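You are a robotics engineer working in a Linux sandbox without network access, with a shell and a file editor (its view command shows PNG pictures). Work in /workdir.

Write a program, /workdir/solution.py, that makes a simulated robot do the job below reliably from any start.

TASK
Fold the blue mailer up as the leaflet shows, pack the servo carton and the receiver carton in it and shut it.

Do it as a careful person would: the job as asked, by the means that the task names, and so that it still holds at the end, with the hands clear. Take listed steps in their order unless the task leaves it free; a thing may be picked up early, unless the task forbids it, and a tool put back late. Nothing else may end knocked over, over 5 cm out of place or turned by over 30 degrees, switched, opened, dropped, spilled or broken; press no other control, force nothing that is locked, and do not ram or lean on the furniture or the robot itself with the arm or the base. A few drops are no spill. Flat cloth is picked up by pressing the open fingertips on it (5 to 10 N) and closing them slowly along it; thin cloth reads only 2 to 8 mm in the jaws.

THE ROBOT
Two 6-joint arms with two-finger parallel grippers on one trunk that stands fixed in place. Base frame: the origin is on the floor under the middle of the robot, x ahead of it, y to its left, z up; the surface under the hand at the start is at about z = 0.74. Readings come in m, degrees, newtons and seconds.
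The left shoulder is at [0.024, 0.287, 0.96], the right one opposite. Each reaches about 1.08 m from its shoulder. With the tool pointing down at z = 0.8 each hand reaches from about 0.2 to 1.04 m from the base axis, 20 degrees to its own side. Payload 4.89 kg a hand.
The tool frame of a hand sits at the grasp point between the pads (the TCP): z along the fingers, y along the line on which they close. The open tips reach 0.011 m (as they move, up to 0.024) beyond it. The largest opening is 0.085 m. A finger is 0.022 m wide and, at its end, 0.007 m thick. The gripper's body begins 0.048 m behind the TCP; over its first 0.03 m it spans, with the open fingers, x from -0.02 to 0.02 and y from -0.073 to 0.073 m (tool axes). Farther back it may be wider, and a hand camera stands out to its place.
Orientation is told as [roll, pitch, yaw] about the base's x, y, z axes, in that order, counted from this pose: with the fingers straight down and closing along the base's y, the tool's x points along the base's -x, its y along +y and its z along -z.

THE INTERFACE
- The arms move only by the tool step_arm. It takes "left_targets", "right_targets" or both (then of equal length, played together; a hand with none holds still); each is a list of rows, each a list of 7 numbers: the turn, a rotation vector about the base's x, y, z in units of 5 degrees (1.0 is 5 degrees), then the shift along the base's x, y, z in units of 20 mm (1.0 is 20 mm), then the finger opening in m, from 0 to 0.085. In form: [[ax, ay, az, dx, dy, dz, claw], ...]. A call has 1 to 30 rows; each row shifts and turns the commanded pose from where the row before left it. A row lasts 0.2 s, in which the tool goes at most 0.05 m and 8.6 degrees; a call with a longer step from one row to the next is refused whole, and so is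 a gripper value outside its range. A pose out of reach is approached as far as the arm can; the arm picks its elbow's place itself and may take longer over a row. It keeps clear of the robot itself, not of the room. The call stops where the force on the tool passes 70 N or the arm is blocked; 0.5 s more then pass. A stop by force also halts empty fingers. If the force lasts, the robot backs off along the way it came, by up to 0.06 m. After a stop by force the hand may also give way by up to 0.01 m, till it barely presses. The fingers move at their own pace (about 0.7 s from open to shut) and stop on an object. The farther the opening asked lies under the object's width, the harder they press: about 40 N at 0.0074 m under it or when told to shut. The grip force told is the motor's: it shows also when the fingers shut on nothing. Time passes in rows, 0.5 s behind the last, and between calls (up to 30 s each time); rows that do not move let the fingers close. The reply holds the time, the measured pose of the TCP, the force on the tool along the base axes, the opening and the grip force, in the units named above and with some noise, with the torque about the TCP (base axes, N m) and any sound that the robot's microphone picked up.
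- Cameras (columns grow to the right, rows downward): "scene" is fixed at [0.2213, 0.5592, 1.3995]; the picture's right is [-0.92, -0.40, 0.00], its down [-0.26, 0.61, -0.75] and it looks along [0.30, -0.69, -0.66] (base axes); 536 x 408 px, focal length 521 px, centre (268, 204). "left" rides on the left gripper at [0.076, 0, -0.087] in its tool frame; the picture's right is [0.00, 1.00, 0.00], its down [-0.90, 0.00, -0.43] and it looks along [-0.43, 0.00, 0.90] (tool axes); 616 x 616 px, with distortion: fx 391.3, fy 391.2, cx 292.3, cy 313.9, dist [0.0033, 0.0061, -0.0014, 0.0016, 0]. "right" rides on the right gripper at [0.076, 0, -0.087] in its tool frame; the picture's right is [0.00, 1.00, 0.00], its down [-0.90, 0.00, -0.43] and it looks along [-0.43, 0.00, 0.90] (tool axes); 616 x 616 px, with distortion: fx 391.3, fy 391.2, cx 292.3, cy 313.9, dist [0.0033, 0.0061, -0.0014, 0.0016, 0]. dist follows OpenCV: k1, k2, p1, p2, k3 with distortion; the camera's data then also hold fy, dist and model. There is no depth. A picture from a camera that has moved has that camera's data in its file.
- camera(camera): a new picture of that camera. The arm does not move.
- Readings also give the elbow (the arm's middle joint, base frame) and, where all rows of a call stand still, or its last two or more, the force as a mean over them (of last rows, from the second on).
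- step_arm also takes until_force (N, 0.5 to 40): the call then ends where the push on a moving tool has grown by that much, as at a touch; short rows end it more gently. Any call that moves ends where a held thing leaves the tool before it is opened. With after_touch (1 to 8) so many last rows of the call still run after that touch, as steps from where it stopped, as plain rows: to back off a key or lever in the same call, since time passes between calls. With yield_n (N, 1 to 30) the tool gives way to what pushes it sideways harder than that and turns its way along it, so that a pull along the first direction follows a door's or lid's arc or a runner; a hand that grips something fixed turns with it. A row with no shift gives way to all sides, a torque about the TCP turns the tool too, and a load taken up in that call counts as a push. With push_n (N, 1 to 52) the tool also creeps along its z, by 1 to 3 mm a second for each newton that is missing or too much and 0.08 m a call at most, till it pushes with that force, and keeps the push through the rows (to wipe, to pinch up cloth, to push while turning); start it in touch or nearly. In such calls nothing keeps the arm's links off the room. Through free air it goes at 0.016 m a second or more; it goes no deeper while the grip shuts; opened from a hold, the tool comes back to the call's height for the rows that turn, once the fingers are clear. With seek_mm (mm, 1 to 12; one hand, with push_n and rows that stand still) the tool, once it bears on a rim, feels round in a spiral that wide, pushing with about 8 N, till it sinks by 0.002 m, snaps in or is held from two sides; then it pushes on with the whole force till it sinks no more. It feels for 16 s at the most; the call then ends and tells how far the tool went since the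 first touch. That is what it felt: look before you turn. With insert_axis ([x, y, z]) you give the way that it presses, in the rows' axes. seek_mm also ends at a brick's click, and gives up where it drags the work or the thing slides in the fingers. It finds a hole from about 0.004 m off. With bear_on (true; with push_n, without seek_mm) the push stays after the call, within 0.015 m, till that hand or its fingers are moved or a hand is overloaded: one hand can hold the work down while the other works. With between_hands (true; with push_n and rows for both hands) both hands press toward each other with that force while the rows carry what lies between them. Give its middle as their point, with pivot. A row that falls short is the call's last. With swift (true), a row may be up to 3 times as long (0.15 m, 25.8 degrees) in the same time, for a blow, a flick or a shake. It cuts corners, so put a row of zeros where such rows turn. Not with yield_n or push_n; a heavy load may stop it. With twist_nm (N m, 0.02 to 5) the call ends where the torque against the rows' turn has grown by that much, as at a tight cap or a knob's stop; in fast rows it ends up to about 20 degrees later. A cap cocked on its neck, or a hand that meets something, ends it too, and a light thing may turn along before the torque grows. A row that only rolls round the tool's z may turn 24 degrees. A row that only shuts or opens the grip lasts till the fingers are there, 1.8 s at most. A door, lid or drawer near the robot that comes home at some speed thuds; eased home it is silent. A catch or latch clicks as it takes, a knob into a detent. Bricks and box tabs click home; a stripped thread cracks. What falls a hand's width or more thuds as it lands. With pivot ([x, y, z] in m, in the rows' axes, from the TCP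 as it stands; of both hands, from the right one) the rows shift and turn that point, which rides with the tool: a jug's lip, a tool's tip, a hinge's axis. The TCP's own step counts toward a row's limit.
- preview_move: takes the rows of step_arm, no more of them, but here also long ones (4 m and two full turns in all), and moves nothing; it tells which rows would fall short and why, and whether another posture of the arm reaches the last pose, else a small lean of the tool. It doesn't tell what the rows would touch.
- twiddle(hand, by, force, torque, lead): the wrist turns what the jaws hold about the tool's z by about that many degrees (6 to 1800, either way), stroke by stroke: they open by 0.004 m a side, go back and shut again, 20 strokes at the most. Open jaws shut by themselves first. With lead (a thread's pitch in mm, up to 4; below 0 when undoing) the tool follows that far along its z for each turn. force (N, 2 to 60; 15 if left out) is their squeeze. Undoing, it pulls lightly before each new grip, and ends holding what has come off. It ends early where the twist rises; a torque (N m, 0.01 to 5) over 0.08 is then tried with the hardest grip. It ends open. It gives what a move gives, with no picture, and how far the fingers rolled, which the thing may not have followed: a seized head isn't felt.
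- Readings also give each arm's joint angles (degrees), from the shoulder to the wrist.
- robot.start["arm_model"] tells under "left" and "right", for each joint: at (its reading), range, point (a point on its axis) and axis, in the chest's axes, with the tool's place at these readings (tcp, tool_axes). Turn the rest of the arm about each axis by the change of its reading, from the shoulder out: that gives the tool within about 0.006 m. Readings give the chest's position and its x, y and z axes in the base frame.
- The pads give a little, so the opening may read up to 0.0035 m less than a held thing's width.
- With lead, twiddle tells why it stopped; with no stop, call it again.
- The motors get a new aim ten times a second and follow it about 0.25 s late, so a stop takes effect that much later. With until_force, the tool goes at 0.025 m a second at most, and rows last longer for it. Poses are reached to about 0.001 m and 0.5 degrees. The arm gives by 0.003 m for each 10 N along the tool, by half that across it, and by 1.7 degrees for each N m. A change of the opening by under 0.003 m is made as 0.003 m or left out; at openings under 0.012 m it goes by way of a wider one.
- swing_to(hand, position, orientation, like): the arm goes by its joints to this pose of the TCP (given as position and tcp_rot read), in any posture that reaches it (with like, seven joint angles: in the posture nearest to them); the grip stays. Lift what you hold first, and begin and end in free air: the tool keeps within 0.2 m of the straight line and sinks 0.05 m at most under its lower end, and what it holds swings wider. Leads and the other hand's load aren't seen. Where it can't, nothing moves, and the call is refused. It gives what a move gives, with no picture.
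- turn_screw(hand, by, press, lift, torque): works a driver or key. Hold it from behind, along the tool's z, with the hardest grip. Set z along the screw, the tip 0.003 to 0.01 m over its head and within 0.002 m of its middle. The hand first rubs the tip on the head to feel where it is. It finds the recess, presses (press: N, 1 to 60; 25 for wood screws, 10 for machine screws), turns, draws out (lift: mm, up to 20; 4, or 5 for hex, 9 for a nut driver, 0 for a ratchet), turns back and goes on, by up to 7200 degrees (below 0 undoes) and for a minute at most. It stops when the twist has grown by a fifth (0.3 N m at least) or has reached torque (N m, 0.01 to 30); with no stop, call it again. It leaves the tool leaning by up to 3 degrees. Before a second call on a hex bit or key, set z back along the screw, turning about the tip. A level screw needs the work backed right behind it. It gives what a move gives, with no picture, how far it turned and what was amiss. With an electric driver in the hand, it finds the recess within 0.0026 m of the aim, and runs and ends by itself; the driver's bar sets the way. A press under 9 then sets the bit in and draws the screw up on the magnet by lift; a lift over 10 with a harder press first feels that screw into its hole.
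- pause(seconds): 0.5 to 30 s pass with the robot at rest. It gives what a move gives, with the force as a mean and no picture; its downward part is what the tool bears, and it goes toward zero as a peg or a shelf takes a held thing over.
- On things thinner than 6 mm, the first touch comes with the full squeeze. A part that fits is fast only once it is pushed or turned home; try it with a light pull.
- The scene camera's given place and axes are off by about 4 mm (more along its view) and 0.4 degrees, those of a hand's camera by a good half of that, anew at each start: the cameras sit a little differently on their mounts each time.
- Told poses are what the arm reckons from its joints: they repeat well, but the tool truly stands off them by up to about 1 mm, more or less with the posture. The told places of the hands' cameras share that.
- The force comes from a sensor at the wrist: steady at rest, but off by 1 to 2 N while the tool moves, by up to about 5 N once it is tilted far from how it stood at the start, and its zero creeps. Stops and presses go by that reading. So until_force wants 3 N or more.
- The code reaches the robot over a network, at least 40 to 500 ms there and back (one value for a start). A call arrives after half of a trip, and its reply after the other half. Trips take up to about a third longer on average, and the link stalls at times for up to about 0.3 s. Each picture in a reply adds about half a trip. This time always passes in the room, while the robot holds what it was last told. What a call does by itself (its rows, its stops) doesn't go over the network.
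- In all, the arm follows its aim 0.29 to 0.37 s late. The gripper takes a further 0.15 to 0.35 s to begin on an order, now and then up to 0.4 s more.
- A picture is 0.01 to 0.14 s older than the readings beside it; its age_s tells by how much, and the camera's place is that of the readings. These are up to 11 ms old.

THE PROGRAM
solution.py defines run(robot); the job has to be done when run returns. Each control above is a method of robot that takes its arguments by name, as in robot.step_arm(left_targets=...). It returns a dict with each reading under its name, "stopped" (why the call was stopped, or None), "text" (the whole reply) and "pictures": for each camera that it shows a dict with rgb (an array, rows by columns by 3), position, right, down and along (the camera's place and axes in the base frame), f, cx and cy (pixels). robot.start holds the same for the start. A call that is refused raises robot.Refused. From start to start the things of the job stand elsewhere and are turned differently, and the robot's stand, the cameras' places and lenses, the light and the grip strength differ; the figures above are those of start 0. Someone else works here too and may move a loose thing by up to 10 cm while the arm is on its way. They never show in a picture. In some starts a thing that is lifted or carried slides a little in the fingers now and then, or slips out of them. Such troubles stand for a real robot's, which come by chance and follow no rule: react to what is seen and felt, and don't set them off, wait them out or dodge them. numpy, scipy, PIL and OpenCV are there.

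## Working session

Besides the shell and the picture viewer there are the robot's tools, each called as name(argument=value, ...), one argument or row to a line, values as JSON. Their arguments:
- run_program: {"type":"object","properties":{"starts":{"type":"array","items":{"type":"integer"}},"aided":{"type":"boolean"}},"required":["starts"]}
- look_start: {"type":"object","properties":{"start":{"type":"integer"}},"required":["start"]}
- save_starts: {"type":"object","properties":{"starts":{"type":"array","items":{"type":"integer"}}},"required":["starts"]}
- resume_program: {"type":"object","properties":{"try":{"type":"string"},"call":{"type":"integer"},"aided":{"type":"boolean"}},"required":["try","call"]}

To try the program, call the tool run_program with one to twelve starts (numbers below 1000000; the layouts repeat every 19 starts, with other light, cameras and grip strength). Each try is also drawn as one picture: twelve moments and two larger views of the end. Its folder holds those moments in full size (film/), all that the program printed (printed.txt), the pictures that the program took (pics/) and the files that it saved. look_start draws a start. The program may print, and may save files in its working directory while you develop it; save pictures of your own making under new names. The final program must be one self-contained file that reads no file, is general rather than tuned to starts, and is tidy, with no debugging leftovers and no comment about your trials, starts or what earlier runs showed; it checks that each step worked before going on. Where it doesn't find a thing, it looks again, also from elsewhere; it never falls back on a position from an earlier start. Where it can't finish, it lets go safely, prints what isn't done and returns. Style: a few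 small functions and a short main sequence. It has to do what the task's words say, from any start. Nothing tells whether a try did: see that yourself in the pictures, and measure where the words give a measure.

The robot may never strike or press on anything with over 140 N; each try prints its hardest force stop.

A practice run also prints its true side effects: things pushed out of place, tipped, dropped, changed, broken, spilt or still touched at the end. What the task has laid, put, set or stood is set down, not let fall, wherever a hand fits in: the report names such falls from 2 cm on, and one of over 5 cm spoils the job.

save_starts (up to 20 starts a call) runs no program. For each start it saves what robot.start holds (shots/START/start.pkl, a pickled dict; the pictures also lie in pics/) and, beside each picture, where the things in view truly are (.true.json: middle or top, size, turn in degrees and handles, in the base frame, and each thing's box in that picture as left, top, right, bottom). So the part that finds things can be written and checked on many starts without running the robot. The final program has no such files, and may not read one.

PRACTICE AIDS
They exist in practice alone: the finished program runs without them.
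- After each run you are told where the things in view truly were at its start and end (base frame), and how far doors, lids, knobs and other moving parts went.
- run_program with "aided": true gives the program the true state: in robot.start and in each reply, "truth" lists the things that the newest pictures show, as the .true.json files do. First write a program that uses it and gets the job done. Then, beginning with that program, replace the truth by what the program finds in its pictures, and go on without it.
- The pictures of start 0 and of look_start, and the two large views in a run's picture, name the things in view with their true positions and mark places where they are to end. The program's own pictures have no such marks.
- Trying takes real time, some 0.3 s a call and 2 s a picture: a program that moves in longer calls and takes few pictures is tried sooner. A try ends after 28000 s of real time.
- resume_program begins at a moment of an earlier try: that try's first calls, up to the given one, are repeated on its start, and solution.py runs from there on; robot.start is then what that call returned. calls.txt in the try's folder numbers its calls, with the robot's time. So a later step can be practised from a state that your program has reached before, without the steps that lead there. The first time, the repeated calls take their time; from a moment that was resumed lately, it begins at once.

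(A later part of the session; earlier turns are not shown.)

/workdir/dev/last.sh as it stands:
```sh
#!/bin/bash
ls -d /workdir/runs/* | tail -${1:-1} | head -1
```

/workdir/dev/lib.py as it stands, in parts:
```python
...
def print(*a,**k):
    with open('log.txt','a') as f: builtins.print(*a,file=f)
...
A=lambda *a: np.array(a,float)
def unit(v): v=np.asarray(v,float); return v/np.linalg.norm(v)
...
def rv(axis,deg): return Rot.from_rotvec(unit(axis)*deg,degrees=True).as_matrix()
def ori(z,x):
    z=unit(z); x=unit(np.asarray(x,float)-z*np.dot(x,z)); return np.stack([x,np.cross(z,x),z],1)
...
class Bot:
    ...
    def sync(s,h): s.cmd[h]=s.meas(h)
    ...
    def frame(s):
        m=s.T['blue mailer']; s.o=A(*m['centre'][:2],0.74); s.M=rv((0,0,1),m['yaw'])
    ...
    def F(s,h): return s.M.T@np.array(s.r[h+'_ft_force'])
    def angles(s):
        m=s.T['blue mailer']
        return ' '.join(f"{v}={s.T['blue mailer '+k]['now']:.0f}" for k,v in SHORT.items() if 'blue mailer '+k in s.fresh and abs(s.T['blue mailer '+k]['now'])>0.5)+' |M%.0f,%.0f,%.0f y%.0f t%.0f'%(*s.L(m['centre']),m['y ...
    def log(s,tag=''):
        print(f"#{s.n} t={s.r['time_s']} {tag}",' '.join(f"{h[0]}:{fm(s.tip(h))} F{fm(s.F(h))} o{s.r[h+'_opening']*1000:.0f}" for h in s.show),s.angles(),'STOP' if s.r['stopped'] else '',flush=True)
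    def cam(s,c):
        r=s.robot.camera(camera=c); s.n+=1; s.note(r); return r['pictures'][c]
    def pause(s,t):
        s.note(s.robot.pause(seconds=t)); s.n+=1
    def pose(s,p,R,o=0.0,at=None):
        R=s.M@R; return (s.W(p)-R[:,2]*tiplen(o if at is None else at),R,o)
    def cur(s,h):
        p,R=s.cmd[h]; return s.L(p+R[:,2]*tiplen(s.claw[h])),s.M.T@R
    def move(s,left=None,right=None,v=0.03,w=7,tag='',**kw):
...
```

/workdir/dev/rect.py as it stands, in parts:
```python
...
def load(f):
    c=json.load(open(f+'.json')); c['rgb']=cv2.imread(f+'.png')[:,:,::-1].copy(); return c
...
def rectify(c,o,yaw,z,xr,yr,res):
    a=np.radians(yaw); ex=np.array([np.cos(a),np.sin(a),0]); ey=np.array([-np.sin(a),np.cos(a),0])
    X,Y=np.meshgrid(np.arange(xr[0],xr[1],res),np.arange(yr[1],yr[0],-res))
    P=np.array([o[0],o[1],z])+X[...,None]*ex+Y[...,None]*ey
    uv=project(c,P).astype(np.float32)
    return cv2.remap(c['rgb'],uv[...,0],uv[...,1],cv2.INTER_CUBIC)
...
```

View /workdir/start0/pics/000_scene.png

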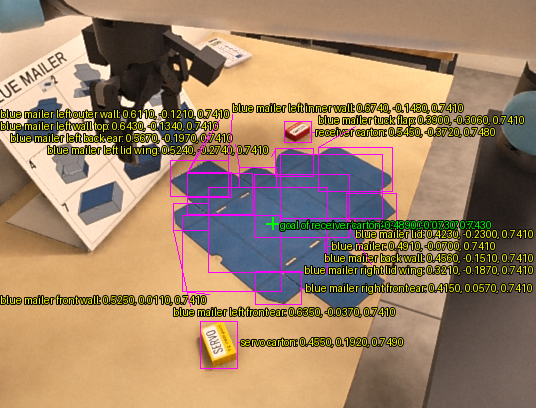

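```bash
cd /workdir; cat dev/summ.py; python dev/summ.py 2>&1 | head -60; cat dev/rect.py; cat dev/mont.py; cat dev/grip.py | head -60; ls shots/1 shots/1/pics
```

```text
import json,pickle,numpy as np
for i in range(19):
    T={}
    for c in ['scene','left','right']:
        for t in json.load(open(f'shots/{i}/pics/000_{c}.true.json'))['things']: T[t['name']]=t
    s=pickle.load(open(f'shots/{i}/start.pkl','rb'))
    m=T['blue mailer']
    print(i,m['centre'],m['size'],m['yaw'],'|',[(n[:8],t['centre'],t['size'],t['yaw']) for n,t in T.items() if not n.startswith('blue mailer')],s['left_position'],s['right_position'], np.round(s['pictures']['scene']['position'],2))
0 [0.491, -0.07, 0.741] [0.196, 0.113, 0.003] 157.0 | [('servo ca', [0.455, 0.192, 0.749], [0.058, 0.036, 0.018], -44.0), ('receiver', [0.545, -0.372, 0.748], [0.052, 0.034, 0.017], 70.0)] [0.5397, 0.1509, 1.0671] [0.5236, -0.3833, 0.9824] [0.22 0.56 1.4 ]
1 [0.58, -0.047, 0.741] [0.196, 0.113, 0.003] -93.0 | [('servo ca', [0.626, 0.366, 0.749], [0.058, 0.036, 0.018], -173.0), ('receiver', [0.716, -0.247, 0.748], [0.052, 0.034, 0.017], 23.0)] [0.5858, 0.268, 1.0601] [0.6011, -0.243, 1.0394] [0.42 0.74 1.42]
2 [0.606, -0.011, 0.741] [0.196, 0.113, 0.003] -94.0 | [('servo ca', [0.788, 0.265, 0.749], [0.058, 0.036, 0.018], -146.0), ('receiver', [0.533, -0.283, 0.748], [0.052, 0.034, 0.017], 89.0)] [0.575, 0.2487, 1.0607] [0.623, -0.2268, 1.0605] [ 0.4  -0.93  1.72]
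3 [0.494, 0.077, 0.741] [0.196, 0.113, 0.003] 134.0 | [('servo ca', [0.555, 0.32, 0.749], [0.058, 0.036, 0.018], 166.0), ('receiver', [0.386, -0.308, 0.748], [0.052, 0.034, 0.017], -56.0), ('leaflet', [0.885, -0.039, 0.873], [0.42, 0.193, 0.265], -98.0)] [0.6565, 0.2872, 0.9864] [0.6434, -0.2415, 1.0323] [ 0.35 -0.    1.8 ]
4 [0.4, -0.068, 0.741] [0.196, 0.113, 0.003] -67.0 | [('servo ca', [0.429, 0.238, 0.749], [0.058, 0.036, 0.018], 56.0), ('receiver', [0.375, -0.463, 0.748], [0.052, 0.034, 0.017], -168.0), ('leaflet', [0.855, -0.048, 0.873], [0.42, 0.193, 0.265], -87.0)] [0.6308, 0.0815, 1.0178] [0.5955, -0.3718, 1.0163] [ 0.14 -0.88  1.37]
5 [0.545, 0.032, 0.741] [0.196, 0.113, 0.003] -60.0 | [('servo ca', [0.527, 0.381, 0.749], [0.058, 0.036, 0.018], 146.0), ('receiver', [0.594, -0.25, 0.748], [0.052, 0.034, 0.017], 25.0)] [0.6681, 0.3676, 1.0161] [0.5724, -0.2049, 1.0714] [0.28 0.11 1.74]
6 [0.429, 0.05, 0.741] [0.196, 0.113, 0.003] -94.0 | [('servo ca', [0.518, 0.378, 0.749], [0.058, 0.036, 0.018], -176.0), ('receiver', [0.582, -0.183, 0.748], [0.052, 0.034, 0.017], 18.0)] [0.524, 0.3088, 1.0134] [0.6082, -0.1294, 0.9719] [-0.05  0.57  1.34]
7 [0.592, 0.04, 0.741] [0.196, 0.113, 0.003] -85.0 | [('servo ca', [0.6, 0.495, 0.749], [0.058, 0.036, 0.018], -66.0), ('receiver', [0.551, -0.264, 0.748], [0.052, 0.034, 0.017], 126.0)] [0.5753, 0.306, 1.0709] [0.6613, -0.1466, 0.9809] [ 0.28 -0.96  1.54]
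8 [0.493, -0.086, 0.741] [0.196, 0.113, 0.003] -86.0 | [('servo ca', [0.538, 0.315, 0.749], [0.058, 0.036, 0.018], -128.0), ('receiver', [0.676, -0.319, 0.748], [0.052, 0.034, 0.017], 12.0)] [0.5203, 0.2082, 1.0575] [0.5971, -0.3955, 1.0605] [ 0.24 -0.69  1.91]
9 [0.613, 0.124, 0.741] [0.196, 0.113, 0.003] -49.0 | [('servo ca', [0.524, 0.417, 0.749], [0.058, 0.036, 0.018], 2.0), ('receiver', [0.776, -0.216, 0.748], [0.052, 0.034, 0.017], 6.0)] [0.6269, 0.3796, 1.064] [0.5532, -0.0918, 1.0667] [0.38 0.12 1.79]
10 [0.589, -0.012, 0.741] [0.196, 0.113, 0.003] -63.0 | [('servo ca', [0.634, 0.248, 0.749], [0.058, 0.036, 0.018], -27.0), ('receiver', [0.526, -0.328, 0.748], [0.052, 0.034, 0.017], -69.0)] [0.531, 0.1794, 1.036] [0.6804, -0.2625, 1.0572] [0.62 0.63 1.45]
11 [0.501, 0.037, 0.741] [0.196, 0.113, 0.003] -55.0 | [('servo ca', [0.466, 0.36, 0.749], [0.058, 0.036, 0.018], -110.0), ('receiver', [0.73, -0.174, 0.748], [0.052, 0.034, 0.017], -84.0)] [0.5491, 0.3531, 1.0468] [0.623, -0.2129, 0.975] [0.39 0.11 1.78]
12 [0.438, -0.043, 0.741] [0.196, 0.113, 0.003] -65.0 | [('servo ca', [0.627, 0.241, 0.749], [0.058, 0.036, 0.018], -18.0), ('receiver', [0.425, -0.39, 0.748], [0.052, 0.034, 0.017], -144.0), ('leaflet', [0.886, -0.031, 0.873], [0.42, 0.193, 0.265], -94.0)] [0.6203, 0.1353, 1.0805] [0.5414, -0.3776, 0.9848] [0.36 0.68 1.37]
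13 [0.513, -0.116, 0.741] [0.196, 0.113, 0.003] 122.0 | [('servo ca', [0.643, 0.345, 0.749], [0.058, 0.036, 0.018], 121.0), ('receiver', [0.641, -0.372, 0.748], [0.052, 0.034, 0.017], 153.0), ('leaflet', [0.855, 0.118, 0.873], [0.42, 0.193, 0.265], -75.0)] [0.551, 0.1028, 1.0268] [0.6001, -0.3165, 1.0377] [ 0.16 -0.72  1.38]
14 [0.574, -0.104, 0.741] [0.196, 0.113, 0.003] -73.0 | [('servo ca', [0.574, 0.344, 0.749], [0.058, 0.036, 0.018], 89.0), ('receiver', [0.77, -0.361, 0.748], [0.052, 0.034, 0.017], -108.0)] [0.5231, 0.2013, 1.011] [0.5526, -0.3641, 0.9911] [-0.75  1.96  2.29]
15 [0.599, 0.086, 0.741] [0.196, 0.113, 0.003] -99.0 | [('servo ca', [0.52, 0.4, 0.749], [0.058, 0.036, 0.018], -22.0), ('receiver', [0.682, -0.234, 0.748], [0.052, 0.034, 0.017], 157.0)] [0.5899, 0.3945, 1.044] [0.6689, -0.1409, 1.0109] [0.2  0.51 1.61]
16 [0.615, -0.09, 0.741] [0.196, 0.113, 0.003] 32.0 | [('servo ca', [0.682, 0.242, 0.749], [0.058, 0.036, 0.018], 25.0), ('receiver', [0.558, -0.404, 0.748], [0.052, 0.034, 0.017], 47.0)] [0.5429, 0.1398, 0.998] [0.6023, -0.2956, 0.9828] [-0.02  0.76  2.2 ]
17 [0.542, 0.005, 0.741] [0.196, 0.113, 0.003] -51.0 | [('servo ca', [0.46, 0.267, 0.749], [0.058, 0.036, 0.018], -76.0), ('receiver', [0.516, -0.231, 0.748], [0.052, 0.034, 0.017], 35.0)] [0.5309, 0.1808, 1.0092] [0.6496, -0.2088, 1.0685] [0.28 0.67 1.48]
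18 [0.43, 0.074, 0.741] [0.196, 0.113, 0.003] -62.0 | [('servo ca', [0.451, 0.346, 0.749], [0.058, 0.036, 0.018], -46.0), ('receiver', [0.467, -0.24, 0.748], [0.052, 0.034, 0.017], -92.0)] [0.5075, 0.3669, 1.0781] [0.6006, -0.1885, 0.9842] [0.36 0.01 1.77]
import cv2,json,numpy as np
def load(f):
    c=json.load(open(f+'.json')); c['rgb']=cv2.imread(f+'.png')[:,:,::-1].copy(); return c
def project(c,P):
    d=np.asarray(P,float)-np.array(c['position'])
    z=d@np.array(c['along']); x=d@np.array(c['right'])/z; y=d@np.array(c['down'])/z
    if 'dist' in c:
        k1,k2,p1,p2,k3=c['dist']; r=x*x+y*y; g=1+k1*r+k2*r*r+k3*r**3
        x,y=x*g+2*p1*x*y+p2*(r+2*x*x),y*g+p1*(r+2*y*y)+2*p2*x*y
    return np.stack([c['f']*x+c['cx'],c.get('fy',c['f'])*y+c['cy']],-1)
def rectify(c,o,yaw,z,xr,yr,res):
    a=np.radians(yaw); ex=np.array([np.cos(a),np.sin(a),0]); ey=np.array([-np.sin(a),np.cos(a),0])
    X,Y=np.meshgrid(np.arange(xr[0],xr[1],res),np.arange(yr[1],yr[0],-res))
    P=np.array([o[0],o[1],z])+X[...,None]*ex+Y[...,None]*ey
    uv=project(c,P).astype(np.float32)
    return cv2.remap(c['rgb'],uv[...,0],uv[...,1],cv2.INTER_CUBIC)
if __name__=='__main__':
    c=load('runs/002_start3/pics/022_right')
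    im=rectify(c,[0.494,0.077],134,0.743,(-0.25,0.25),(-0.14,0.31),1/3000)[:,:,::-1].copy()
    im=np.clip(im*1.5,0,255).astype(np.uint8)
    for x in range(-240,250,20):
        cv2.putText(im,str(x),(int((x+250)*3)-12,12),0,0.4,(0,0,0),1)
        for y in range(-140,310,20): cv2.circle(im,(int((x+250)*3),int((310-y)*3)),1,(0,0,255),-1)
    for y in range(-140,310,20): cv2.putText(im,str(y),(0,int((310-y)*3)+4),0,0.4,(0,0,0),1)
    cv2.imwrite('dev/m.png',im)
import cv2,sys,numpy as np,glob,os
def mont(files,out,cols=3,size=None,flip=False,label=True):
    ims=[]
    for f in files:
        im=cv2.imread(f)
        if flip and 'scene' not in f: im=np.ascontiguousarray(im[::-1,::-1])
        if size:
            s=size/max(im.shape[:2]); im=cv2.resize(im,None,fx=s,fy=s,interpolation=cv2.INTER_AREA if s<1 else cv2.INTER_CUBIC)
        if label: cv2.putText(im,os.path.basename(f)[:-4],(4,16),0,0.55,(0,0,255),2)
        ims.append(im)
    H=max(i.shape[0] for i in ims);W=max(i.shape[1] for i in ims)
    rows=(len(ims)+cols-1)//cols
    M=np.zeros((H*rows,W*cols,3),np.uint8)
    for k,im in enumerate(ims): M[k//cols*H:k//cols*H+im.shape[0],k%cols*W:k%cols*W+im.shape[1]]=im
    cv2.imwrite(out,M)
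if __name__=='__main__':
    mont(sys.argv[5:],sys.argv[1],int(sys.argv[2]),int(sys.argv[3]) or None,int(sys.argv[4]))
import pickle,sys,cv2,numpy as np
sys.path.insert(0,'/workdir/dev')
from rect import project
out=pickle.load(open(sys.argv[1]+'/g.pkl','rb')); ims=[]
for k,(c,(p,R)) in enumerate(out):
    ax=R[:,0] if k in (0,4) else R[:,1]
    X,Z=np.meshgrid(np.arange(-100,120 if k in (0,4) else 100,0.4),np.arange(-150,35,0.4))
    uv=project(c,p+X[...,None]*ax/1000+Z[...,None]*R[:,2]/1000).astype(np.float32)
    im=cv2.remap(c['rgb'],uv[...,0],uv[...,1],cv2.INTER_CUBIC)[:,:,::-1]
    im=(255*(im/255.)**0.5).astype(np.uint8).copy()
    for x in range(-100,120,10):
        for z in range(-150,35,10): cv2.circle(im,(int((x+100)/.4),int((z+150)/.4)),2 if x==0 or z==0 else 1,(0,0,255),-1)
    ims.append(im)
a=np.hstack(ims[1:4]); b=np.hstack([ims[0],ims[4]]); b=np.pad(b,((0,0),(0,a.shape[1]-b.shape[1]),(0,0)))
cv2.imwrite('/workdir/dev/m.png',np.vstack([a,b]))
shots/1:
pics
start.pkl

shots/1/pics:
000_left.json
000_left.png
000_left.true.json
000_right.json
000_right.png
000_right.true.json
000_scene.json
000_scene.png
000_scene.true.json
```

```bash
cd /workdir; cat runs/018_start1/log.txt; cat runs/018_start1/printed.txt | head -40; python - <<'E'
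import json
d=json.load(open('shots/1/pics/000_scene.true.json'))
t=d['things'] if isinstance(d,dict) else d
print([k for k in d] if isinstance(d,dict) else '')
for x in t[:6]: print(x)
print([x['name'] for x in t])
E
```

```text
3.0/1.9:-9.2,-1.3 Fp1.6| 6.0/4.7:-9.5,-1.8 Fp2.6| 9.0/7.9:-8.7,-1.9 Fp3.1| 12.0/10.6:-9.1,-2.6 Fp4.2| 15.0/13.5:-10.8,-2.4 Fp4.8| 18.0/16.2:-10.4,-2.0 Fp4.8| 21.0/18.7:-9.6,-1.9 Fp4.9| 24.0/3.3:-0.3,-0.8 Fp0.8|
#23 t=38.6  r:(25.6,-84.9,80.2) F(0.4,-0.1,-0.4) o85 F=3 Rout=1 |M-1,5,1 y-92 t0 
#24 t=44.3  r:(25.7,-85.0,79.9) F(0.3,-0.2,-0.5) o85 F=3 Rout=1 |M-1,5,1 y-92 t0 
#25 t=65.0  r:(25.7,-85.0,79.9) F(0.2,-0.2,-0.5) o85 F=3 Rout=1 |M-1,5,1 y-92 t0 
['time_s', 'things']
{'name': 'blue mailer', 'centre': [0.58, -0.047, 0.741], 'size': [0.196, 0.113, 0.003], 'yaw': -93.0, 'tilt': 0, 'foot_top_z': [0.74, 0.743], 'box': [247, 159, 324, 228]}
{'name': 'servo carton', 'centre': [0.626, 0.366, 0.749], 'size': [0.058, 0.036, 0.018], 'yaw': -173.0, 'tilt': 0, 'foot_top_z': [0.74, 0.758], 'box': [180, 339, 223, 370]}
{'name': 'blue mailer inside', 'top': [0.584, -0.047, 0.743], 'size': [0.152, 0.086], 'yaw': -93.0}
{'name': 'receiver carton', 'centre': [0.716, -0.247, 0.748], 'size': [0.052, 0.034, 0.017], 'yaw': 23.0, 'tilt': 0, 'foot_top_z': [0.74, 0.757], 'box': [254, 121, 261, 135]}
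{'name': 'blue mailer right inner wall', 'centre': [0.568, -0.245, 0.741], 'handles': [[0.567, -0.269, 0.741]], 'moves': 'turns', 'axis': [-1.0, 0.06, 0.0], 'pivot': [0.57, -0.214, 0.741], 'now': 0.0, 'shut_open': [90.0, 0.0], 'box': [284, 129, 332, 150]}
{'name': 'blue mailer right wall top', 'centre': [0.57, -0.211, 0.741], 'moves': 'turns', 'axis': [-1.0, 0.06, 0.0], 'pivot': [0.571, -0.208, 0.741], 'now': 0.0, 'shut_open': [90.0, 0.0], 'box': [283, 143, 328, 152]}
['blue mailer', 'servo carton', 'blue mailer inside', 'receiver carton', 'blue mailer right inner wall', 'blue mailer right wall top', 'blue mailer right outer wall', 'blue mailer right back ear', 'blue mailer right front ear', 'blue mailer left inner wall', 'blue mailer right lid wing', 'blue mailer left wall top', 'blue mailer back wall', 'blue mailer left outer wall', 'blue mailer front wall', 'blue mailer left front ear']
```

```bash
cd /workdir; python - <<'E'
import json,numpy as np
T={}
for c in ['scene','left','right']:
    for t in json.load(open(f'shots/3/pics/000_{c}.true.json'))['things']: T[t['name']]=t
m=T['blue mailer']; a=np.radians(m['yaw']); M=np.array([[np.cos(a),-np.sin(a),0],[np.sin(a),np.cos(a),0],[0,0,1]])
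L=lambda p: np.round(M.T@(np.array(p)-[*m['centre'][:2],0.74])*1000)
for n,t in T.items():
    if 'pivot' in t: print(n,L(t['pivot']),np.round(M.T@t['axis'],1),[L(h) for h in t.get('handles',[])],t['shut_open'])
    else: print(t)
E
ls runs/002_start3/pics | head -50; ls dev pics
```

```text
{'name': 'blue mailer', 'centre': [0.494, 0.077, 0.741], 'size': [0.196, 0.113, 0.003], 'yaw': 134.0, 'tilt': 0, 'foot_top_z': [0.74, 0.743], 'box': [539, -7, 624, 173]}
{'name': 'servo carton', 'centre': [0.555, 0.32, 0.749], 'size': [0.058, 0.036, 0.018], 'yaw': 166.0, 'tilt': 0, 'foot_top_z': [0.74, 0.758]}
{'name': 'blue mailer inside', 'top': [0.491, 0.074, 0.743], 'size': [0.152, 0.086], 'yaw': 134.0}
{'name': 'receiver carton', 'centre': [0.386, -0.308, 0.748], 'size': [0.052, 0.034, 0.017], 'yaw': -56.0, 'tilt': 0, 'foot_top_z': [0.74, 0.757]}
blue mailer front wall [ -0. -57.   1.] [-1.  0.  0.] [] [90.0, 0.0]
blue mailer right front ear [ 95. -89.   1.] [-0. -1.  0.] [array([139., -83.,   1.])] [90.0, 0.0]
blue mailer left inner wall [-168.    1.    1.] [0. 1. 0.] [array([-223.,    1.,    1.])] [90.0, 0.0]
blue mailer left front ear [-95. -89.   1.] [0. 1. 0.] [array([-140.,  -82.,    1.])] [90.0, 0.0]
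blue mailer left wall top [-161.    1.    1.] [0. 1. 0.] [] [90.0, 0.0]
blue mailer left back ear [-94.  90.   1.] [0. 1. 0.] [array([-139.,   84.,    1.])] [90.0, 0.0]
blue mailer right outer wall [98. -0.  1.] [-0. -1.  0.] [] [90.0, 0.0]
blue mailer left lid wing [-86. 173.   1.] [0. 1. 0.] [array([-132.,  187.,    1.])] [90.0, 0.0]
blue mailer left outer wall [-98.   0.   1.] [0. 1. 0.] [] [90.0, 0.0]
{'name': 'leaflet', 'centre': [0.885, -0.039, 0.873], 'size': [0.42, 0.193, 0.265], 'yaw': -98.0, 'tilt': 0, 'foot_top_z': [0.74, 1.005], 'box': [273, 326, 623, 643]}
blue mailer right wall top [162.  -1.   1.] [-0. -1.  0.] [] [90.0, 0.0]
blue mailer right inner wall [168.  -1.   1.] [-0. -1.  0.] [array([223.,  -1.,   1.])] [90.0, 0.0]
000_left.json
000_left.png
000_right.json
000_right.png
000_scene.json
000_scene.png
003_right.json
003_right.png
006_right.json
006_right.png
008_right.json
008_right.png
010_right.json
010_right.png
012_right.json
012_right.png
015_right.json
015_right.png
017_right.json
017_right.png
019_right.json
019_right.png
022_right.json
022_right.png
024_right.json
024_right.png
025_scene.json
025_scene.png
dev:
__pycache__
grip.py
last.sh
lib.py
m.png
m1.png
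m2.png
mont.py
rect.py
summ.py

pics:
```

```bash
cd /workdir; python dev/mont.py dev/m.png 3 520 1 runs/002_start3/pics/0{03,06,08,10,12,22}_right.png
```

```text
(no output)
```

View /workdir/dev/m.png

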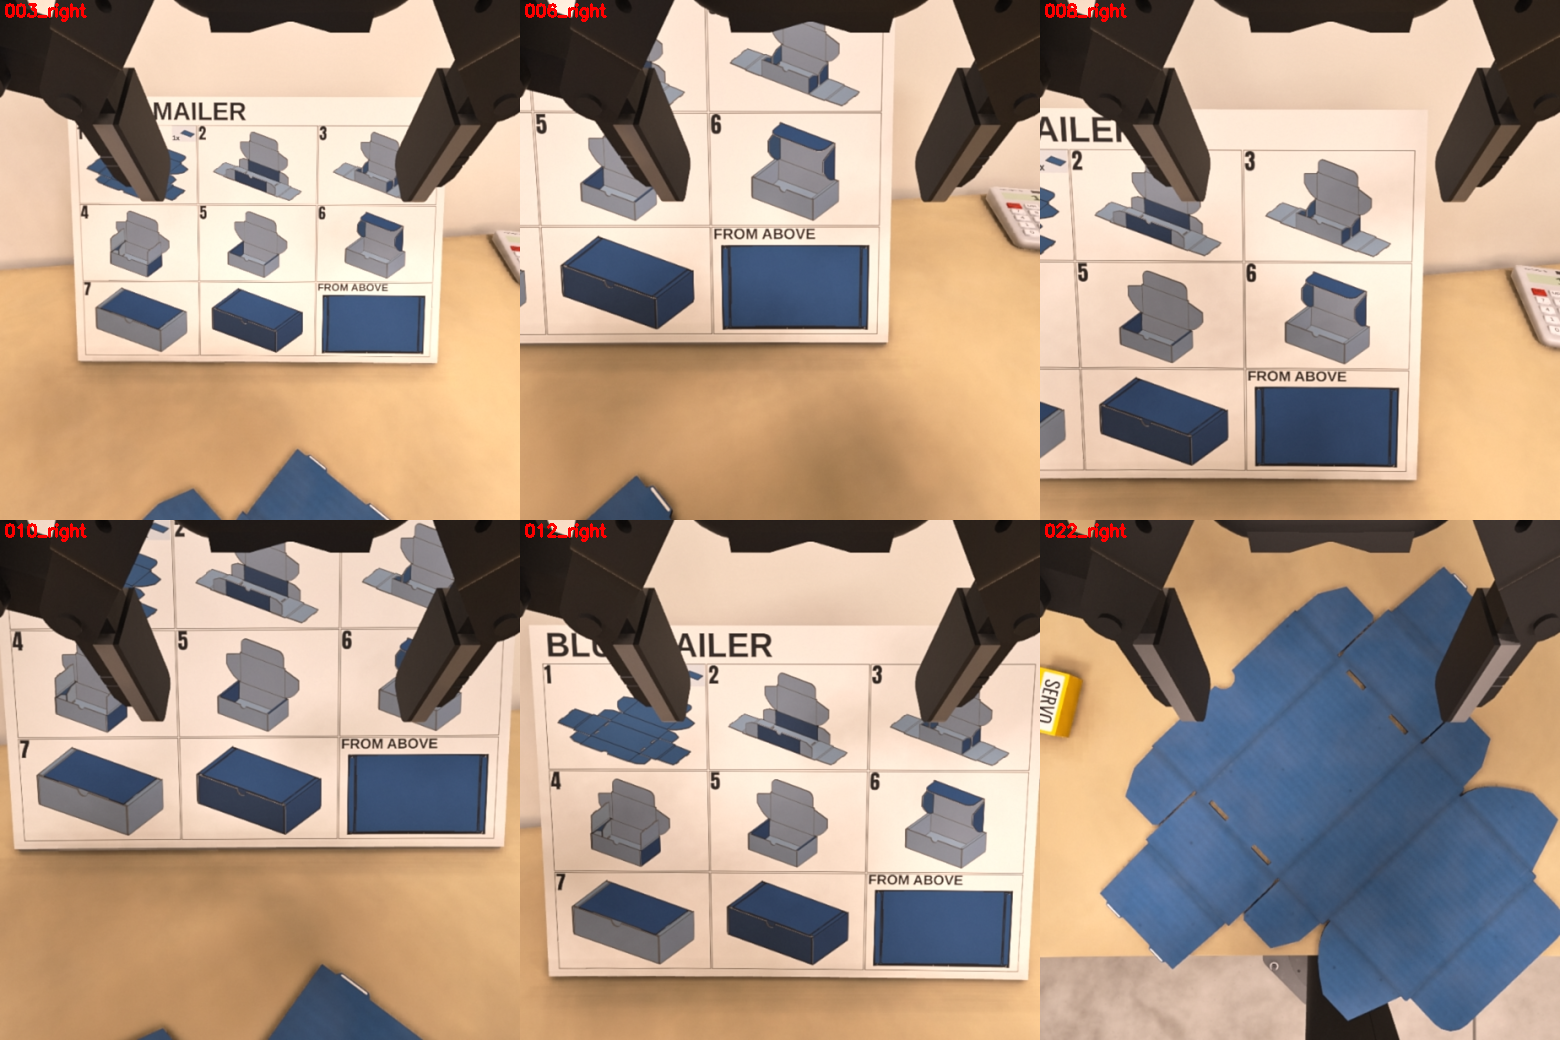

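```bash
cd /workdir; cat > dev/top.py <<'E'
import sys,cv2,numpy as np
sys.path.insert(0,'/workdir/dev')
from rect import *
def top(c,res=0.003):
    # world top view: up = +x, left = +y
    im=rectify(c,[0,0],-90,0.74,(-0.7,0.7),(0.1,1.3),res)[:,:,::-1].copy()
    for x in np.arange(0.2,1.3,0.1):
        cv2.putText(im,'%.1f'%x,(0,int((1.3-x)/res)+4),0,0.35,(0,0,255),1)
        for y in np.arange(-0.6,0.7,0.1): cv2.circle(im,(int((0.7-y)/res),int((1.3-x)/res)),1,(0,0,255),-1)
    return im
if __name__=='__main__':
    ims=[top(load(f'shots/{s}/pics/000_scene'),0.0036) for s in sys.argv[1:]]
    for im,s in zip(ims,sys.argv[1:]): cv2.putText(im,s,(30,20),0,0.7,(0,255,0),2)
    while len(ims)%4: ims.append(ims[0]*0)
    cv2.imwrite('dev/m.png',np.vstack([np.hstack(ims[i:i+4]) for i in range(0,len(ims),4)]))
E
python dev/top.py 0 1 2 3 4 5 6 9 11 13 15 16
```

```text
(no output)
```

View /workdir/dev/m.png

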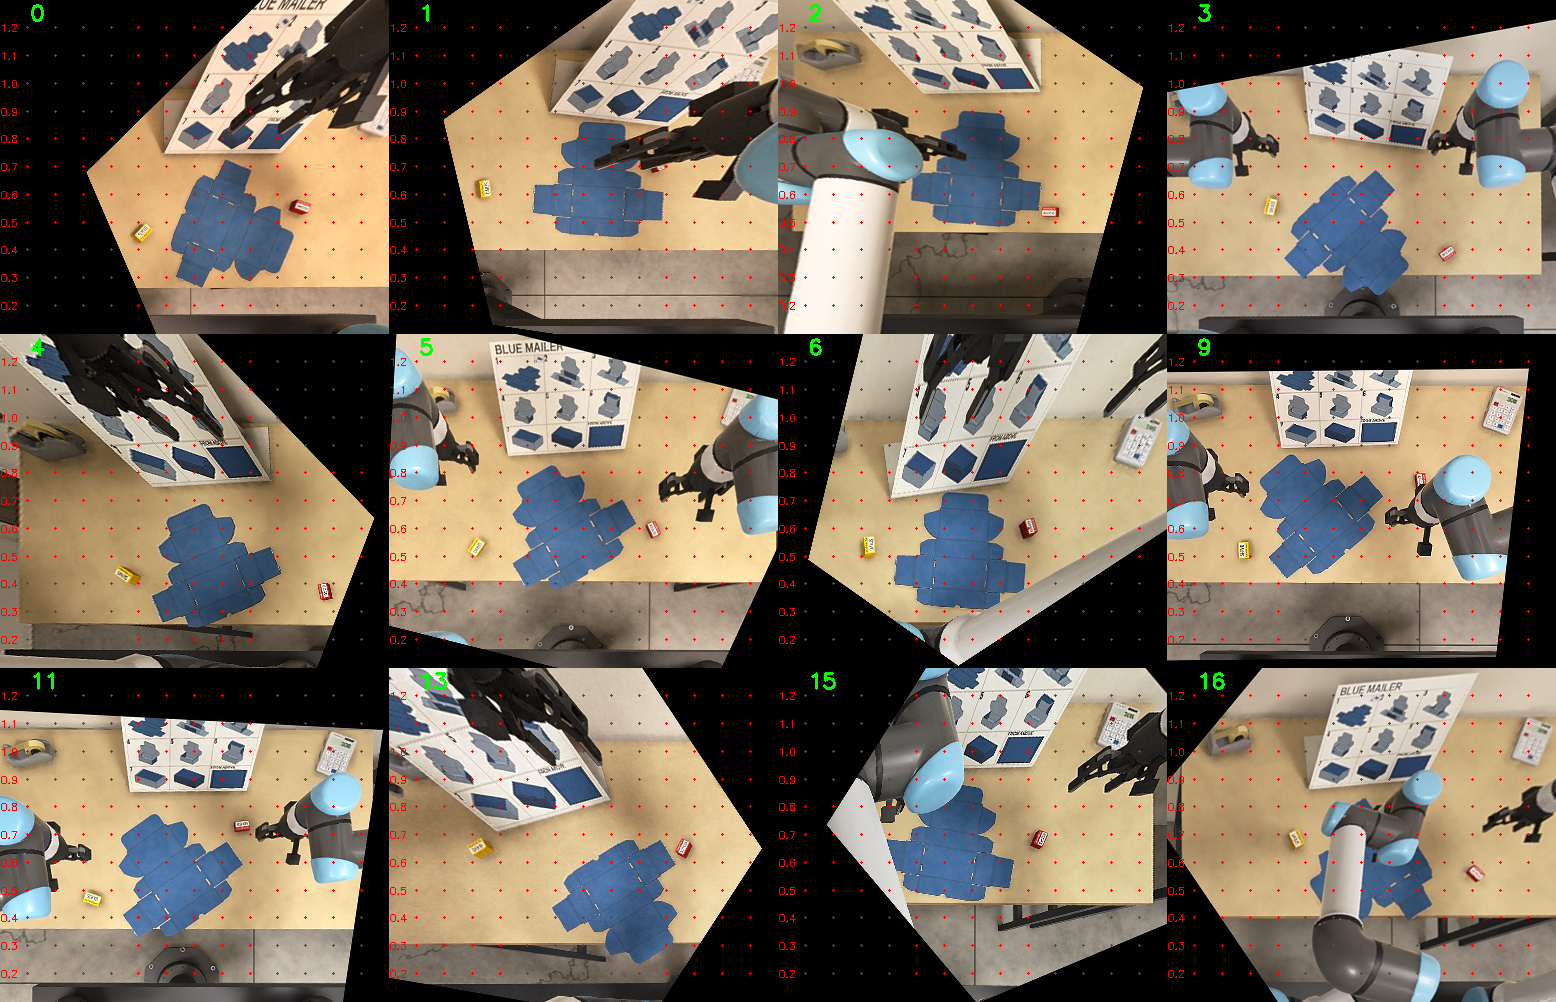

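```bash
cd /workdir; cat > dev/steps.py <<'E'
from lib import *
X,Y,Z=np.eye(3)
sind=lambda a:np.sin(np.radians(a)); cosd=lambda a:np.cos(np.radians(a))
SIDE={'left':-1,'right':1}
OTHER={'left':'right','right':'left'}
def lean(d,deg,cam=-Y):
    "tool leaning toward direction d by deg"
    return ori(-Z*cosd(deg)-unit(d)*sind(deg),cam)
def go(b,h,pts,R=None,o=None,**kw):
    o=b.claw[h] if o is None else o
    if R is None: R=b.cur(h)[1]
    if not isinstance(pts,list): pts=[pts]
    return b.move(**{h:[b.pose(p,R,o) for p in pts]},**kw)
def away(b,h):
    p,R=b.cur(h); go(b,h,[A(p[0],p[1],max(p[2],150))]); go(b,h,A(SIDE[h]*330,0,250),lean(X,0))
def drag(b,h,goal,yaw,N=15):
    b.frame(); R=lean(X,0)
    go(b,h,[A(0,0,120),A(0,0,12)],R,0.085); go(b,h,A(0,0,-5),R,until_force=5,v=0.004)
    p,R=b.cmd[h]; d=(yaw-b.T['blue mailer']['yaw']+180)%360-180
    b.move(**{h:[(p,R,0.085)]*3},push_n=N); p,R=b.cmd[h]
    b.move(**{h:(A(*goal,p[2]),rv(Z,d)@R,0.085)},v=0.012,w=4,push_n=N)
    p,R=b.cmd[h]; b.move(**{h:(p+A(0,0,0.08),R,0.085)}); b.frame()
def hold(b,h,p,deg=45,N=40):
    R=lean(SIDE[h]*X,deg); p=A(*p,0)
    go(b,h,[p+A(0,0,90),p+A(0,0,14)],R,0); go(b,h,p+A(0,0,-3),until_force=5,v=0.004)
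    go(b,h,[b.cur(h)[0]]*8,push_n=N,bear_on=True,insert_axis=[0,0,-1],tag='hold')
def pry(b,h,edge,inward,rise,cam,N=6,steps=1):
    o=0.085; R=lean(-inward,3,cam); c=A(*edge,0)+inward*(42.5-5)
    go(b,h,[c+Z*90,c+Z*12],R,o); f0=b.F(h)
    go(b,h,c-Z*5,until_force=4,v=0.002); p=b.cur(h)[0]-Z*0.3
    ax=[float(v) for v in b.M@inward]
    go(b,h,[p+inward*3]*2,tag='near')
    go(b,h,[b.cur(h)[0]]*5,push_n=N,insert_axis=ax,tag='preload')
    for k in range(steps): go(b,h,b.cur(h)[0]+Z*rise/steps,v=0.004,push_n=N,insert_axis=ax,tag='rise')
E
cat > solution.py <<'E'
import sys; sys.path.insert(0,'/workdir/dev')
from steps import *
def run(robot):
    b=Bot(robot); b.frame()
    away(b,'right')
    drag(b,'left',(0.495,0.02),-90)
    hold(b,'left',(-70,-20)); b.cam('scene'); b.frame(); b.show=('right',)
    pry(b,'right',(0,286),-Y,160,X,steps=8)
    b.cam('scene'); b.cam('right')
    go(b,'right',b.cur('right')[0]+A(0,30,40)); b.pause(3); b.log()
E
```

```text
(no output)
```

run_program(
  starts=[1],
  aided=true,
)

```text
start 1: the program ran to its end; ended at 55 s after 27 calls; force stops 0; side effects: spares box is still touched; picture: runs/019_start1/film.png
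truly, at the start (base frame, m): blue mailer middle [0.58, -0.047, 0.741], turned -93.0 degrees; servo carton middle [0.626, 0.366, 0.749], turned -173.0 degrees; blue mailer inside top [0.584, -0.047, 0.743], turned -93.0 degrees; receiver carton middle [0.716, -0.247, 0.748], turned 23.0 degrees; blue mailer right inner wall middle [0.568, -0.245, 0.741], turned to 0.0 degrees (shut 90.0, open 0.0); blue mailer right wall top middle [0.57, -0.211, 0.741], turned to 0.0 degrees (shut 90.0, open 0.0); blue mailer right outer wall middle [0.572, -0.176, 0.741], turned to -0.0 degrees (shut 90.0, open 0.0); blue mailer right back ear middle [0.66, -0.172, 0.741], turned to 0.0 degrees (shut 90.0, open 0.0); blue mailer right front ear middle [0.487, -0.161, 0.741], turned to -0.0 degrees (shut 90.0, open 0.0); blue mailer left inner wall middle [0.592, 0.152, 0.741], turned to 0.0 degrees (shut 90.0, open 0.0); blue mailer right lid wing middle [0.748, -0.167, 0.741], turned to 0.0 degrees (shut 90.0, open 0.0); blue mailer left wall top middle [0.59, 0.118, 0.741], turned to 0.0 degrees (shut 90.0, open 0.0); blue mailer back wall middle [0.668, -0.052, 0.741], turned to -0.0 degrees (shut 90.0, open 0.0); blue mailer left outer wall middle [0.588, 0.083, 0.741], turned to -0.0 degrees (shut 90.0, open 0.0); blue mailer front wall middle [0.493, -0.041, 0.741], turned to 0.0 degrees (shut 90.0, open 0.0); blue mailer left front ear middle [0.501, 0.078, 0.741], turned to -0.0 degrees (shut 90.0, open 0.0)
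truly, at the end (base frame, m): blue mailer middle [0.509, -0.002, 0.741], turned -95.0 degrees; servo carton middle [0.626, 0.366, 0.749], turned -173.0 degrees; blue mailer inside top [0.513, -0.002, 0.743], turned -95.0 degrees; receiver carton middle [0.716, -0.247, 0.748], turned 23.0 degrees; blue mailer left outer wall middle [0.52, 0.128, 0.742], turned to 0.2 degrees (shut 90.0, open 0.0); blue mailer left front ear middle [0.433, 0.126, 0.742], turned to 0.3 degrees (shut 90.0, open 0.0); blue mailer left wall top middle [0.524, 0.163, 0.742], turned to -0.1 degrees (shut 90.0, open 0.0); blue mailer front wall middle [0.421, 0.006, 0.742], turned to 0.4 degrees (shut 90.0, open 0.0); blue mailer left back ear middle [0.606, 0.11, 0.742], turned to 0.3 degrees (shut 90.0, open 0.0); blue mailer left inner wall middle [0.527, 0.197, 0.742], turned to -0.0 degrees (shut 90.0, open 0.0); blue mailer back wall middle [0.596, -0.01, 0.742], turned to -0.0 degrees (shut 90.0, open 0.0); blue mailer left lid wing middle [0.693, 0.092, 0.742], turned to 0.2 degrees (shut 90.0, open 0.0); blue mailer tuck flap middle [0.765, -0.025, 0.743], turned to 1.0 degrees (shut 90.0, open 0.0); blue mailer lid middle [0.682, -0.018, 0.742], turned to 0.6 degrees (shut 90.0, open 0.0); blue mailer right front ear middle [0.411, -0.113, 0.742], turned to 0.6 degrees (shut 90.0, open 0.0); blue mailer right outer wall middle [0.497, -0.131, 0.742], turned to 0.0 degrees (shut 90.0, open 0.0)
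truly, parts that move: blue mailer right inner wall turns from 90 (shut) to 0 (open) degrees: 0 at the start, 0 to 0 on the way, 0 at the end; blue mailer right wall top turns from 90 (shut) to 0 (open) degrees: 0 at the start, 0 to 0 on the way, -0 at the end; blue mailer right outer wall turns from 90 (shut) to 0 (open) degrees: -0 at the start, -0 to 0.1 on the way, 0 at the end; blue mailer right back ear turns from 90 (shut) to 0 (open) degrees: 0 at the start, 0 to 0.6 on the way, 0.6 at the end; blue mailer right front ear turns from 90 (shut) to 0 (open) degrees: -0 at the start, -0 to 0.6 on the way, 0.6 at the end; blue mailer left inner wall turns from 90 (shut) to 0 (open) degrees: 0 at the start, 0 to 0 on the way, -0 at the end; blue mailer right lid wing turns from 90 (shut) to 0 (open) degrees: 0 at the start, 0 to 0.3 on the way, 0.3 at the end; blue mailer left wall top turns from 90 (shut) to 0 (open) degrees: 0 at the start, -0.1 to 0 on the way, -0.1 at the end
```

```bash
cd /workdir; d=$(sh dev/last.sh); echo $d; cat $d/log.txt; ls $d $d/pics
```

```text
/workdir/runs/019_start1
#1 t=1.6  l:(-314.9,-10.7,309.1) F(-0.2,0.1,0.0) o85 r:(194.6,31.3,288.4) F(0.0,0.0,-0.1) o85  |M0,0,1 y-93 t0 
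#2 t=3.5  l:(-314.8,-10.7,309.2) F(-0.2,0.2,-0.4) o85 r:(330.0,-0.7,249.8) F(-0.1,0.1,0.1) o85  |M0,0,1 y-93 t0 
#3 t=7.7  l:(-0.3,1.1,12.5) F(-0.2,0.6,-0.2) o85 r:(329.7,-0.6,249.8) F(-0.3,0.1,-0.2) o85  |M0,0,1 y-93 t0 
#4 t=9.4  l:(0.0,1.3,3.1) F(-0.8,1.0,0.8) o85 r:(329.7,-0.6,249.8) F(-0.2,0.1,0.1) o85  |M0,0,1 y-93 t0 STOP
#5 t=10.8  l:(0.0,1.2,2.9) F(-1.1,0.5,14.9) o86 r:(329.7,-0.8,249.9) F(-0.3,-0.1,0.1) o85  |M0,0,1 y-93 t0 
#6 t=13.7  l:(-61.7,-86.3,1.4) F(0.7,3.8,12.5) o88 r:(329.7,-0.8,249.9) F(0.1,0.0,0.3) o85 Rfe=1 Rbe=1 |M-41,-74,1 y-95 t0 
   >> ['stopped in row 3 (left hand): the held thing left the tool; the commanded pose is now the measured one']
#7 t=14.9  l:(-62.6,-89.2,54.0) F(-1.1,0.7,-0.9) o85 r:(329.8,-0.5,249.7) F(0.1,0.0,0.2) o85 Rfe=1 Rbe=1 |M-41,-74,1 y-95 t0 STOP
#8 t=17.7  l:(-69.8,-20.3,14.4) F(-0.6,0.4,0.7) o0 r:(368.2,86.6,249.8) F(0.2,-0.2,0.2) o85 Rfe=1 Rbe=1 |M0,0,1 y-95 t0 
#9 t=19.4  l:(-69.9,-20.0,6.3) F(0.3,-0.3,1.4) o0 r:(368.1,86.5,249.8) F(0.2,-0.1,0.3) o85 Rfe=1 Rbe=1 |M0,0,1 y-95 t0 STOP
#10 t=21.8 hold l:(-70.0,-20.0,6.1) F(1.8,-9.2,41.6) o0 r:(368.3,85.8,250.1) F(0.3,-0.4,0.4) o85 Rfe=1 Rbe=1 |M0,0,1 y-95 t0 
#12 t=26.5  r:(-0.1,248.0,12.0) F(0.1,0.5,0.5) o85 Rbe=1 |M0,0,1 y-95 t0 
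#13 t=28.9  r:(0.1,247.5,1.6) F(-0.0,-0.7,2.3) o86 Rbe=1 |M0,0,1 y-95 t0 STOP
#14 t=30.2 near r:(-0.1,245.4,1.5) F(0.1,0.6,2.5) o85 Rbe=1 |M0,0,1 y-95 t0 
#15 t=32.0 preload r:(0.2,243.0,1.6) F(-0.8,4.8,0.3) o85 Rbe=1 |M0,0,1 y-95 t0 
#16 t=34.1 rise r:(0.6,242.0,20.3) F(-0.6,4.1,-0.5) o85 B=2 lid=3 Rbe=1 |M0,0,1 y-95 t0 
#17 t=36.1 rise r:(0.4,239.5,39.7) F(-0.1,1.7,-0.8) o85 B=6 lid=5 tuck=1 Rbe=1 |M0,0,1 y-95 t0 
#18 t=38.2 rise r:(0.1,233.7,60.2) F(0.1,0.4,-0.2) o85 lid=1 tuck=1 Rbe=1 |M0,0,1 y-95 t0 
#19 t=40.2 rise r:(0.1,224.0,80.3) F(0.5,0.2,-0.5) o85 lid=1 tuck=1 Rbe=1 |M0,0,1 y-95 t0 
#20 t=42.2 rise r:(-0.1,213.8,99.4) F(0.3,0.2,-0.3) o85 lid=1 tuck=1 Rbe=1 |M0,0,1 y-95 t0 
#21 t=44.3 rise r:(0.0,204.3,119.4) F(0.2,-0.1,-0.5) o85 lid=1 tuck=1 Rbe=1 |M0,0,1 y-95 t0 
#22 t=46.3 rise r:(0.2,194.5,139.7) F(0.2,0.1,-0.1) o85 lid=1 tuck=1 Rfe=1 |M0,0,1 y-95 t0 
#23 t=48.3 rise r:(0.5,184.9,158.9) F(0.2,-0.2,-0.2) o85 lid=1 tuck=1 Rfe=1 |M0,0,1 y-95 t0 
#26 t=51.0  r:(-0.2,215.5,198.4) F(0.4,-0.3,0.1) o85 lid=1 tuck=1 Rfe=1 |M-0,1,1 y-95 t0 
#27 t=54.7  r:(-0.1,215.4,198.5) F(0.1,-0.4,0.1) o85 lid=1 tuck=1 Rfe=1 |M-0,1,1 y-95 t0 
/workdir/runs/019_start1:
calls.txt
film
film.png
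log.txt
pics
printed.txt
solution.py

/workdir/runs/019_start1/pics:
000_left.json
000_left.png
000_right.json
000_right.png
000_scene.json
000_scene.png
014_scene.json
014_scene.png
031_scene.json
031_scene.png
032_right.json
032_right.png
```

```bash
cd /workdir; cat > solution.py <<'E'
import sys; sys.path.insert(0,'/workdir/dev')
from steps import *
def run(robot):
    b=Bot(robot); b.frame(); b.verbose=False; h='left'
    away(b,'right'); b.cam('scene')
    sg=-1
    for o,N,v in ((0.085,6,0.005),(0.085,15,0.005),(0.085,30,0.005),(0.06,15,0.005),(0.06,15,0.002),(0.06,15,0.015),(0,15,0.005),(0,30,0.005)):
        b.frame(); R=lean(X,0)
        go(b,h,[A(0,0,30),A(0,0,10)],R,o); b.pause(0.5); b.sync(h); f0=b.F(h)
        go(b,h,A(0,0,-5),R,until_force=4,v=0.004)
        go(b,h,[b.cur(h)[0]]*4,push_n=N); p=b.cur(h)[0]; out=[]
        for k in (1,2,3):
            go(b,h,p+A(0,sg*15*k,0),v=v,push_n=N); out.append(fm(b.tip(h)-p)+' F'+fm(b.F(h)-f0)+' o%.0f'%(1000*b.r['left_opening'])+b.angles().split('|')[1])
        print(o,N,v,' | '.join(out)); sg=-sg
        for k in range(2):
            if b.tip(h)[2]<20: go(b,h,b.cur(h)[0]+Z*30)
E
```

```text
(no output)
```

run_program(
  starts=[1],
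  aided=true,
)

```text
start 1: the program ran to its end; ended at 110 s after 70 calls; force stops 4, the hardest at 70 N; side effects: none; picture: runs/020_start1/film.png
truly, at the start (base frame, m): blue mailer middle [0.58, -0.047, 0.741], turned -93.0 degrees; servo carton middle [0.626, 0.366, 0.749], turned -173.0 degrees; blue mailer inside top [0.584, -0.047, 0.743], turned -93.0 degrees; receiver carton middle [0.716, -0.247, 0.748], turned 23.0 degrees; blue mailer right inner wall middle [0.568, -0.245, 0.741], turned to 0.0 degrees (shut 90.0, open 0.0); blue mailer right wall top middle [0.57, -0.211, 0.741], turned to 0.0 degrees (shut 90.0, open 0.0); blue mailer right outer wall middle [0.572, -0.176, 0.741], turned to -0.0 degrees (shut 90.0, open 0.0); blue mailer right back ear middle [0.66, -0.172, 0.741], turned to 0.0 degrees (shut 90.0, open 0.0); blue mailer right front ear middle [0.487, -0.161, 0.741], turned to -0.0 degrees (shut 90.0, open 0.0); blue mailer left inner wall middle [0.592, 0.152, 0.741], turned to 0.0 degrees (shut 90.0, open 0.0); blue mailer right lid wing middle [0.748, -0.167, 0.741], turned to 0.0 degrees (shut 90.0, open 0.0); blue mailer left wall top middle [0.59, 0.118, 0.741], turned to 0.0 degrees (shut 90.0, open 0.0); blue mailer back wall middle [0.668, -0.052, 0.741], turned to -0.0 degrees (shut 90.0, open 0.0); blue mailer left outer wall middle [0.588, 0.083, 0.741], turned to -0.0 degrees (shut 90.0, open 0.0); blue mailer front wall middle [0.493, -0.041, 0.741], turned to 0.0 degrees (shut 90.0, open 0.0); blue mailer left front ear middle [0.501, 0.078, 0.741], turned to -0.0 degrees (shut 90.0, open 0.0)
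truly, at the end (base frame, m): blue mailer middle [0.595, -0.059, 0.741], turned -94.0 degrees; servo carton middle [0.626, 0.366, 0.749], turned -173.0 degrees; blue mailer inside top [0.599, -0.059, 0.743], turned -94.0 degrees; receiver carton middle [0.716, -0.247, 0.748], turned 23.0 degrees; blue mailer back wall middle [0.683, -0.064, 0.741], turned to -0.0 degrees (shut 90.0, open 0.0); blue mailer front wall middle [0.508, -0.053, 0.742], turned to 0.5 degrees (shut 90.0, open 0.0); blue mailer left outer wall middle [0.603, 0.071, 0.742], turned to 0.1 degrees (shut 90.0, open 0.0); blue mailer right outer wall middle [0.587, -0.189, 0.742], turned to 0.0 degrees (shut 90.0, open 0.0); blue mailer left back ear middle [0.689, 0.055, 0.742], turned to 0.8 degrees (shut 90.0, open 0.0); blue mailer right back ear middle [0.674, -0.184, 0.742], turned to 0.6 degrees (shut 90.0, open 0.0); blue mailer left front ear middle [0.516, 0.066, 0.742], turned to 0.4 degrees (shut 90.0, open 0.0); blue mailer right front ear middle [0.501, -0.173, 0.742], turned to 0.5 degrees (shut 90.0, open 0.0); blue mailer left wall top middle [0.606, 0.106, 0.742], turned to 0.0 degrees (shut 90.0, open 0.0); blue mailer lid middle [0.769, -0.07, 0.742], turned to 0.0 degrees (shut 90.0, open 0.0); blue mailer right wall top middle [0.585, -0.223, 0.742], turned to 0.0 degrees (shut 90.0, open 0.0); blue mailer left lid wing middle [0.777, 0.04, 0.742], turned to 0.4 degrees (shut 90.0, open 0.0)
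truly, parts that move: blue mailer right inner wall turns from 90 (shut) to 0 (open) degrees: 0 at the start, -0.1 to 0 on the way, -0.1 at the end; blue mailer right wall top turns from 90 (shut) to 0 (open) degrees: 0 at the start, -0.1 to 0 on the way, 0 at the end; blue mailer right outer wall turns from 90 (shut) to 0 (open) degrees: -0 at the start, -0 to 0.4 on the way, 0 at the end; blue mailer right back ear turns from 90 (shut) to 0 (open) degrees: 0 at the start, 0 to 0.6 on the way, 0.6 at the end; blue mailer right front ear turns from 90 (shut) to 0 (open) degrees: -0 at the start, -0 to 0.5 on the way, 0.5 at the end; blue mailer left inner wall turns from 90 (shut) to 0 (open) degrees: 0 at the start, -0.1 to 0 on the way, -0 at the end; blue mailer right lid wing turns from 90 (shut) to 0 (open) degrees: 0 at the start, 0 to 0 on the way, 0 at the end; blue mailer left wall top turns from 90 (shut) to 0 (open) degrees: 0 at the start, -0.1 to 0 on the way, 0 at the end
```

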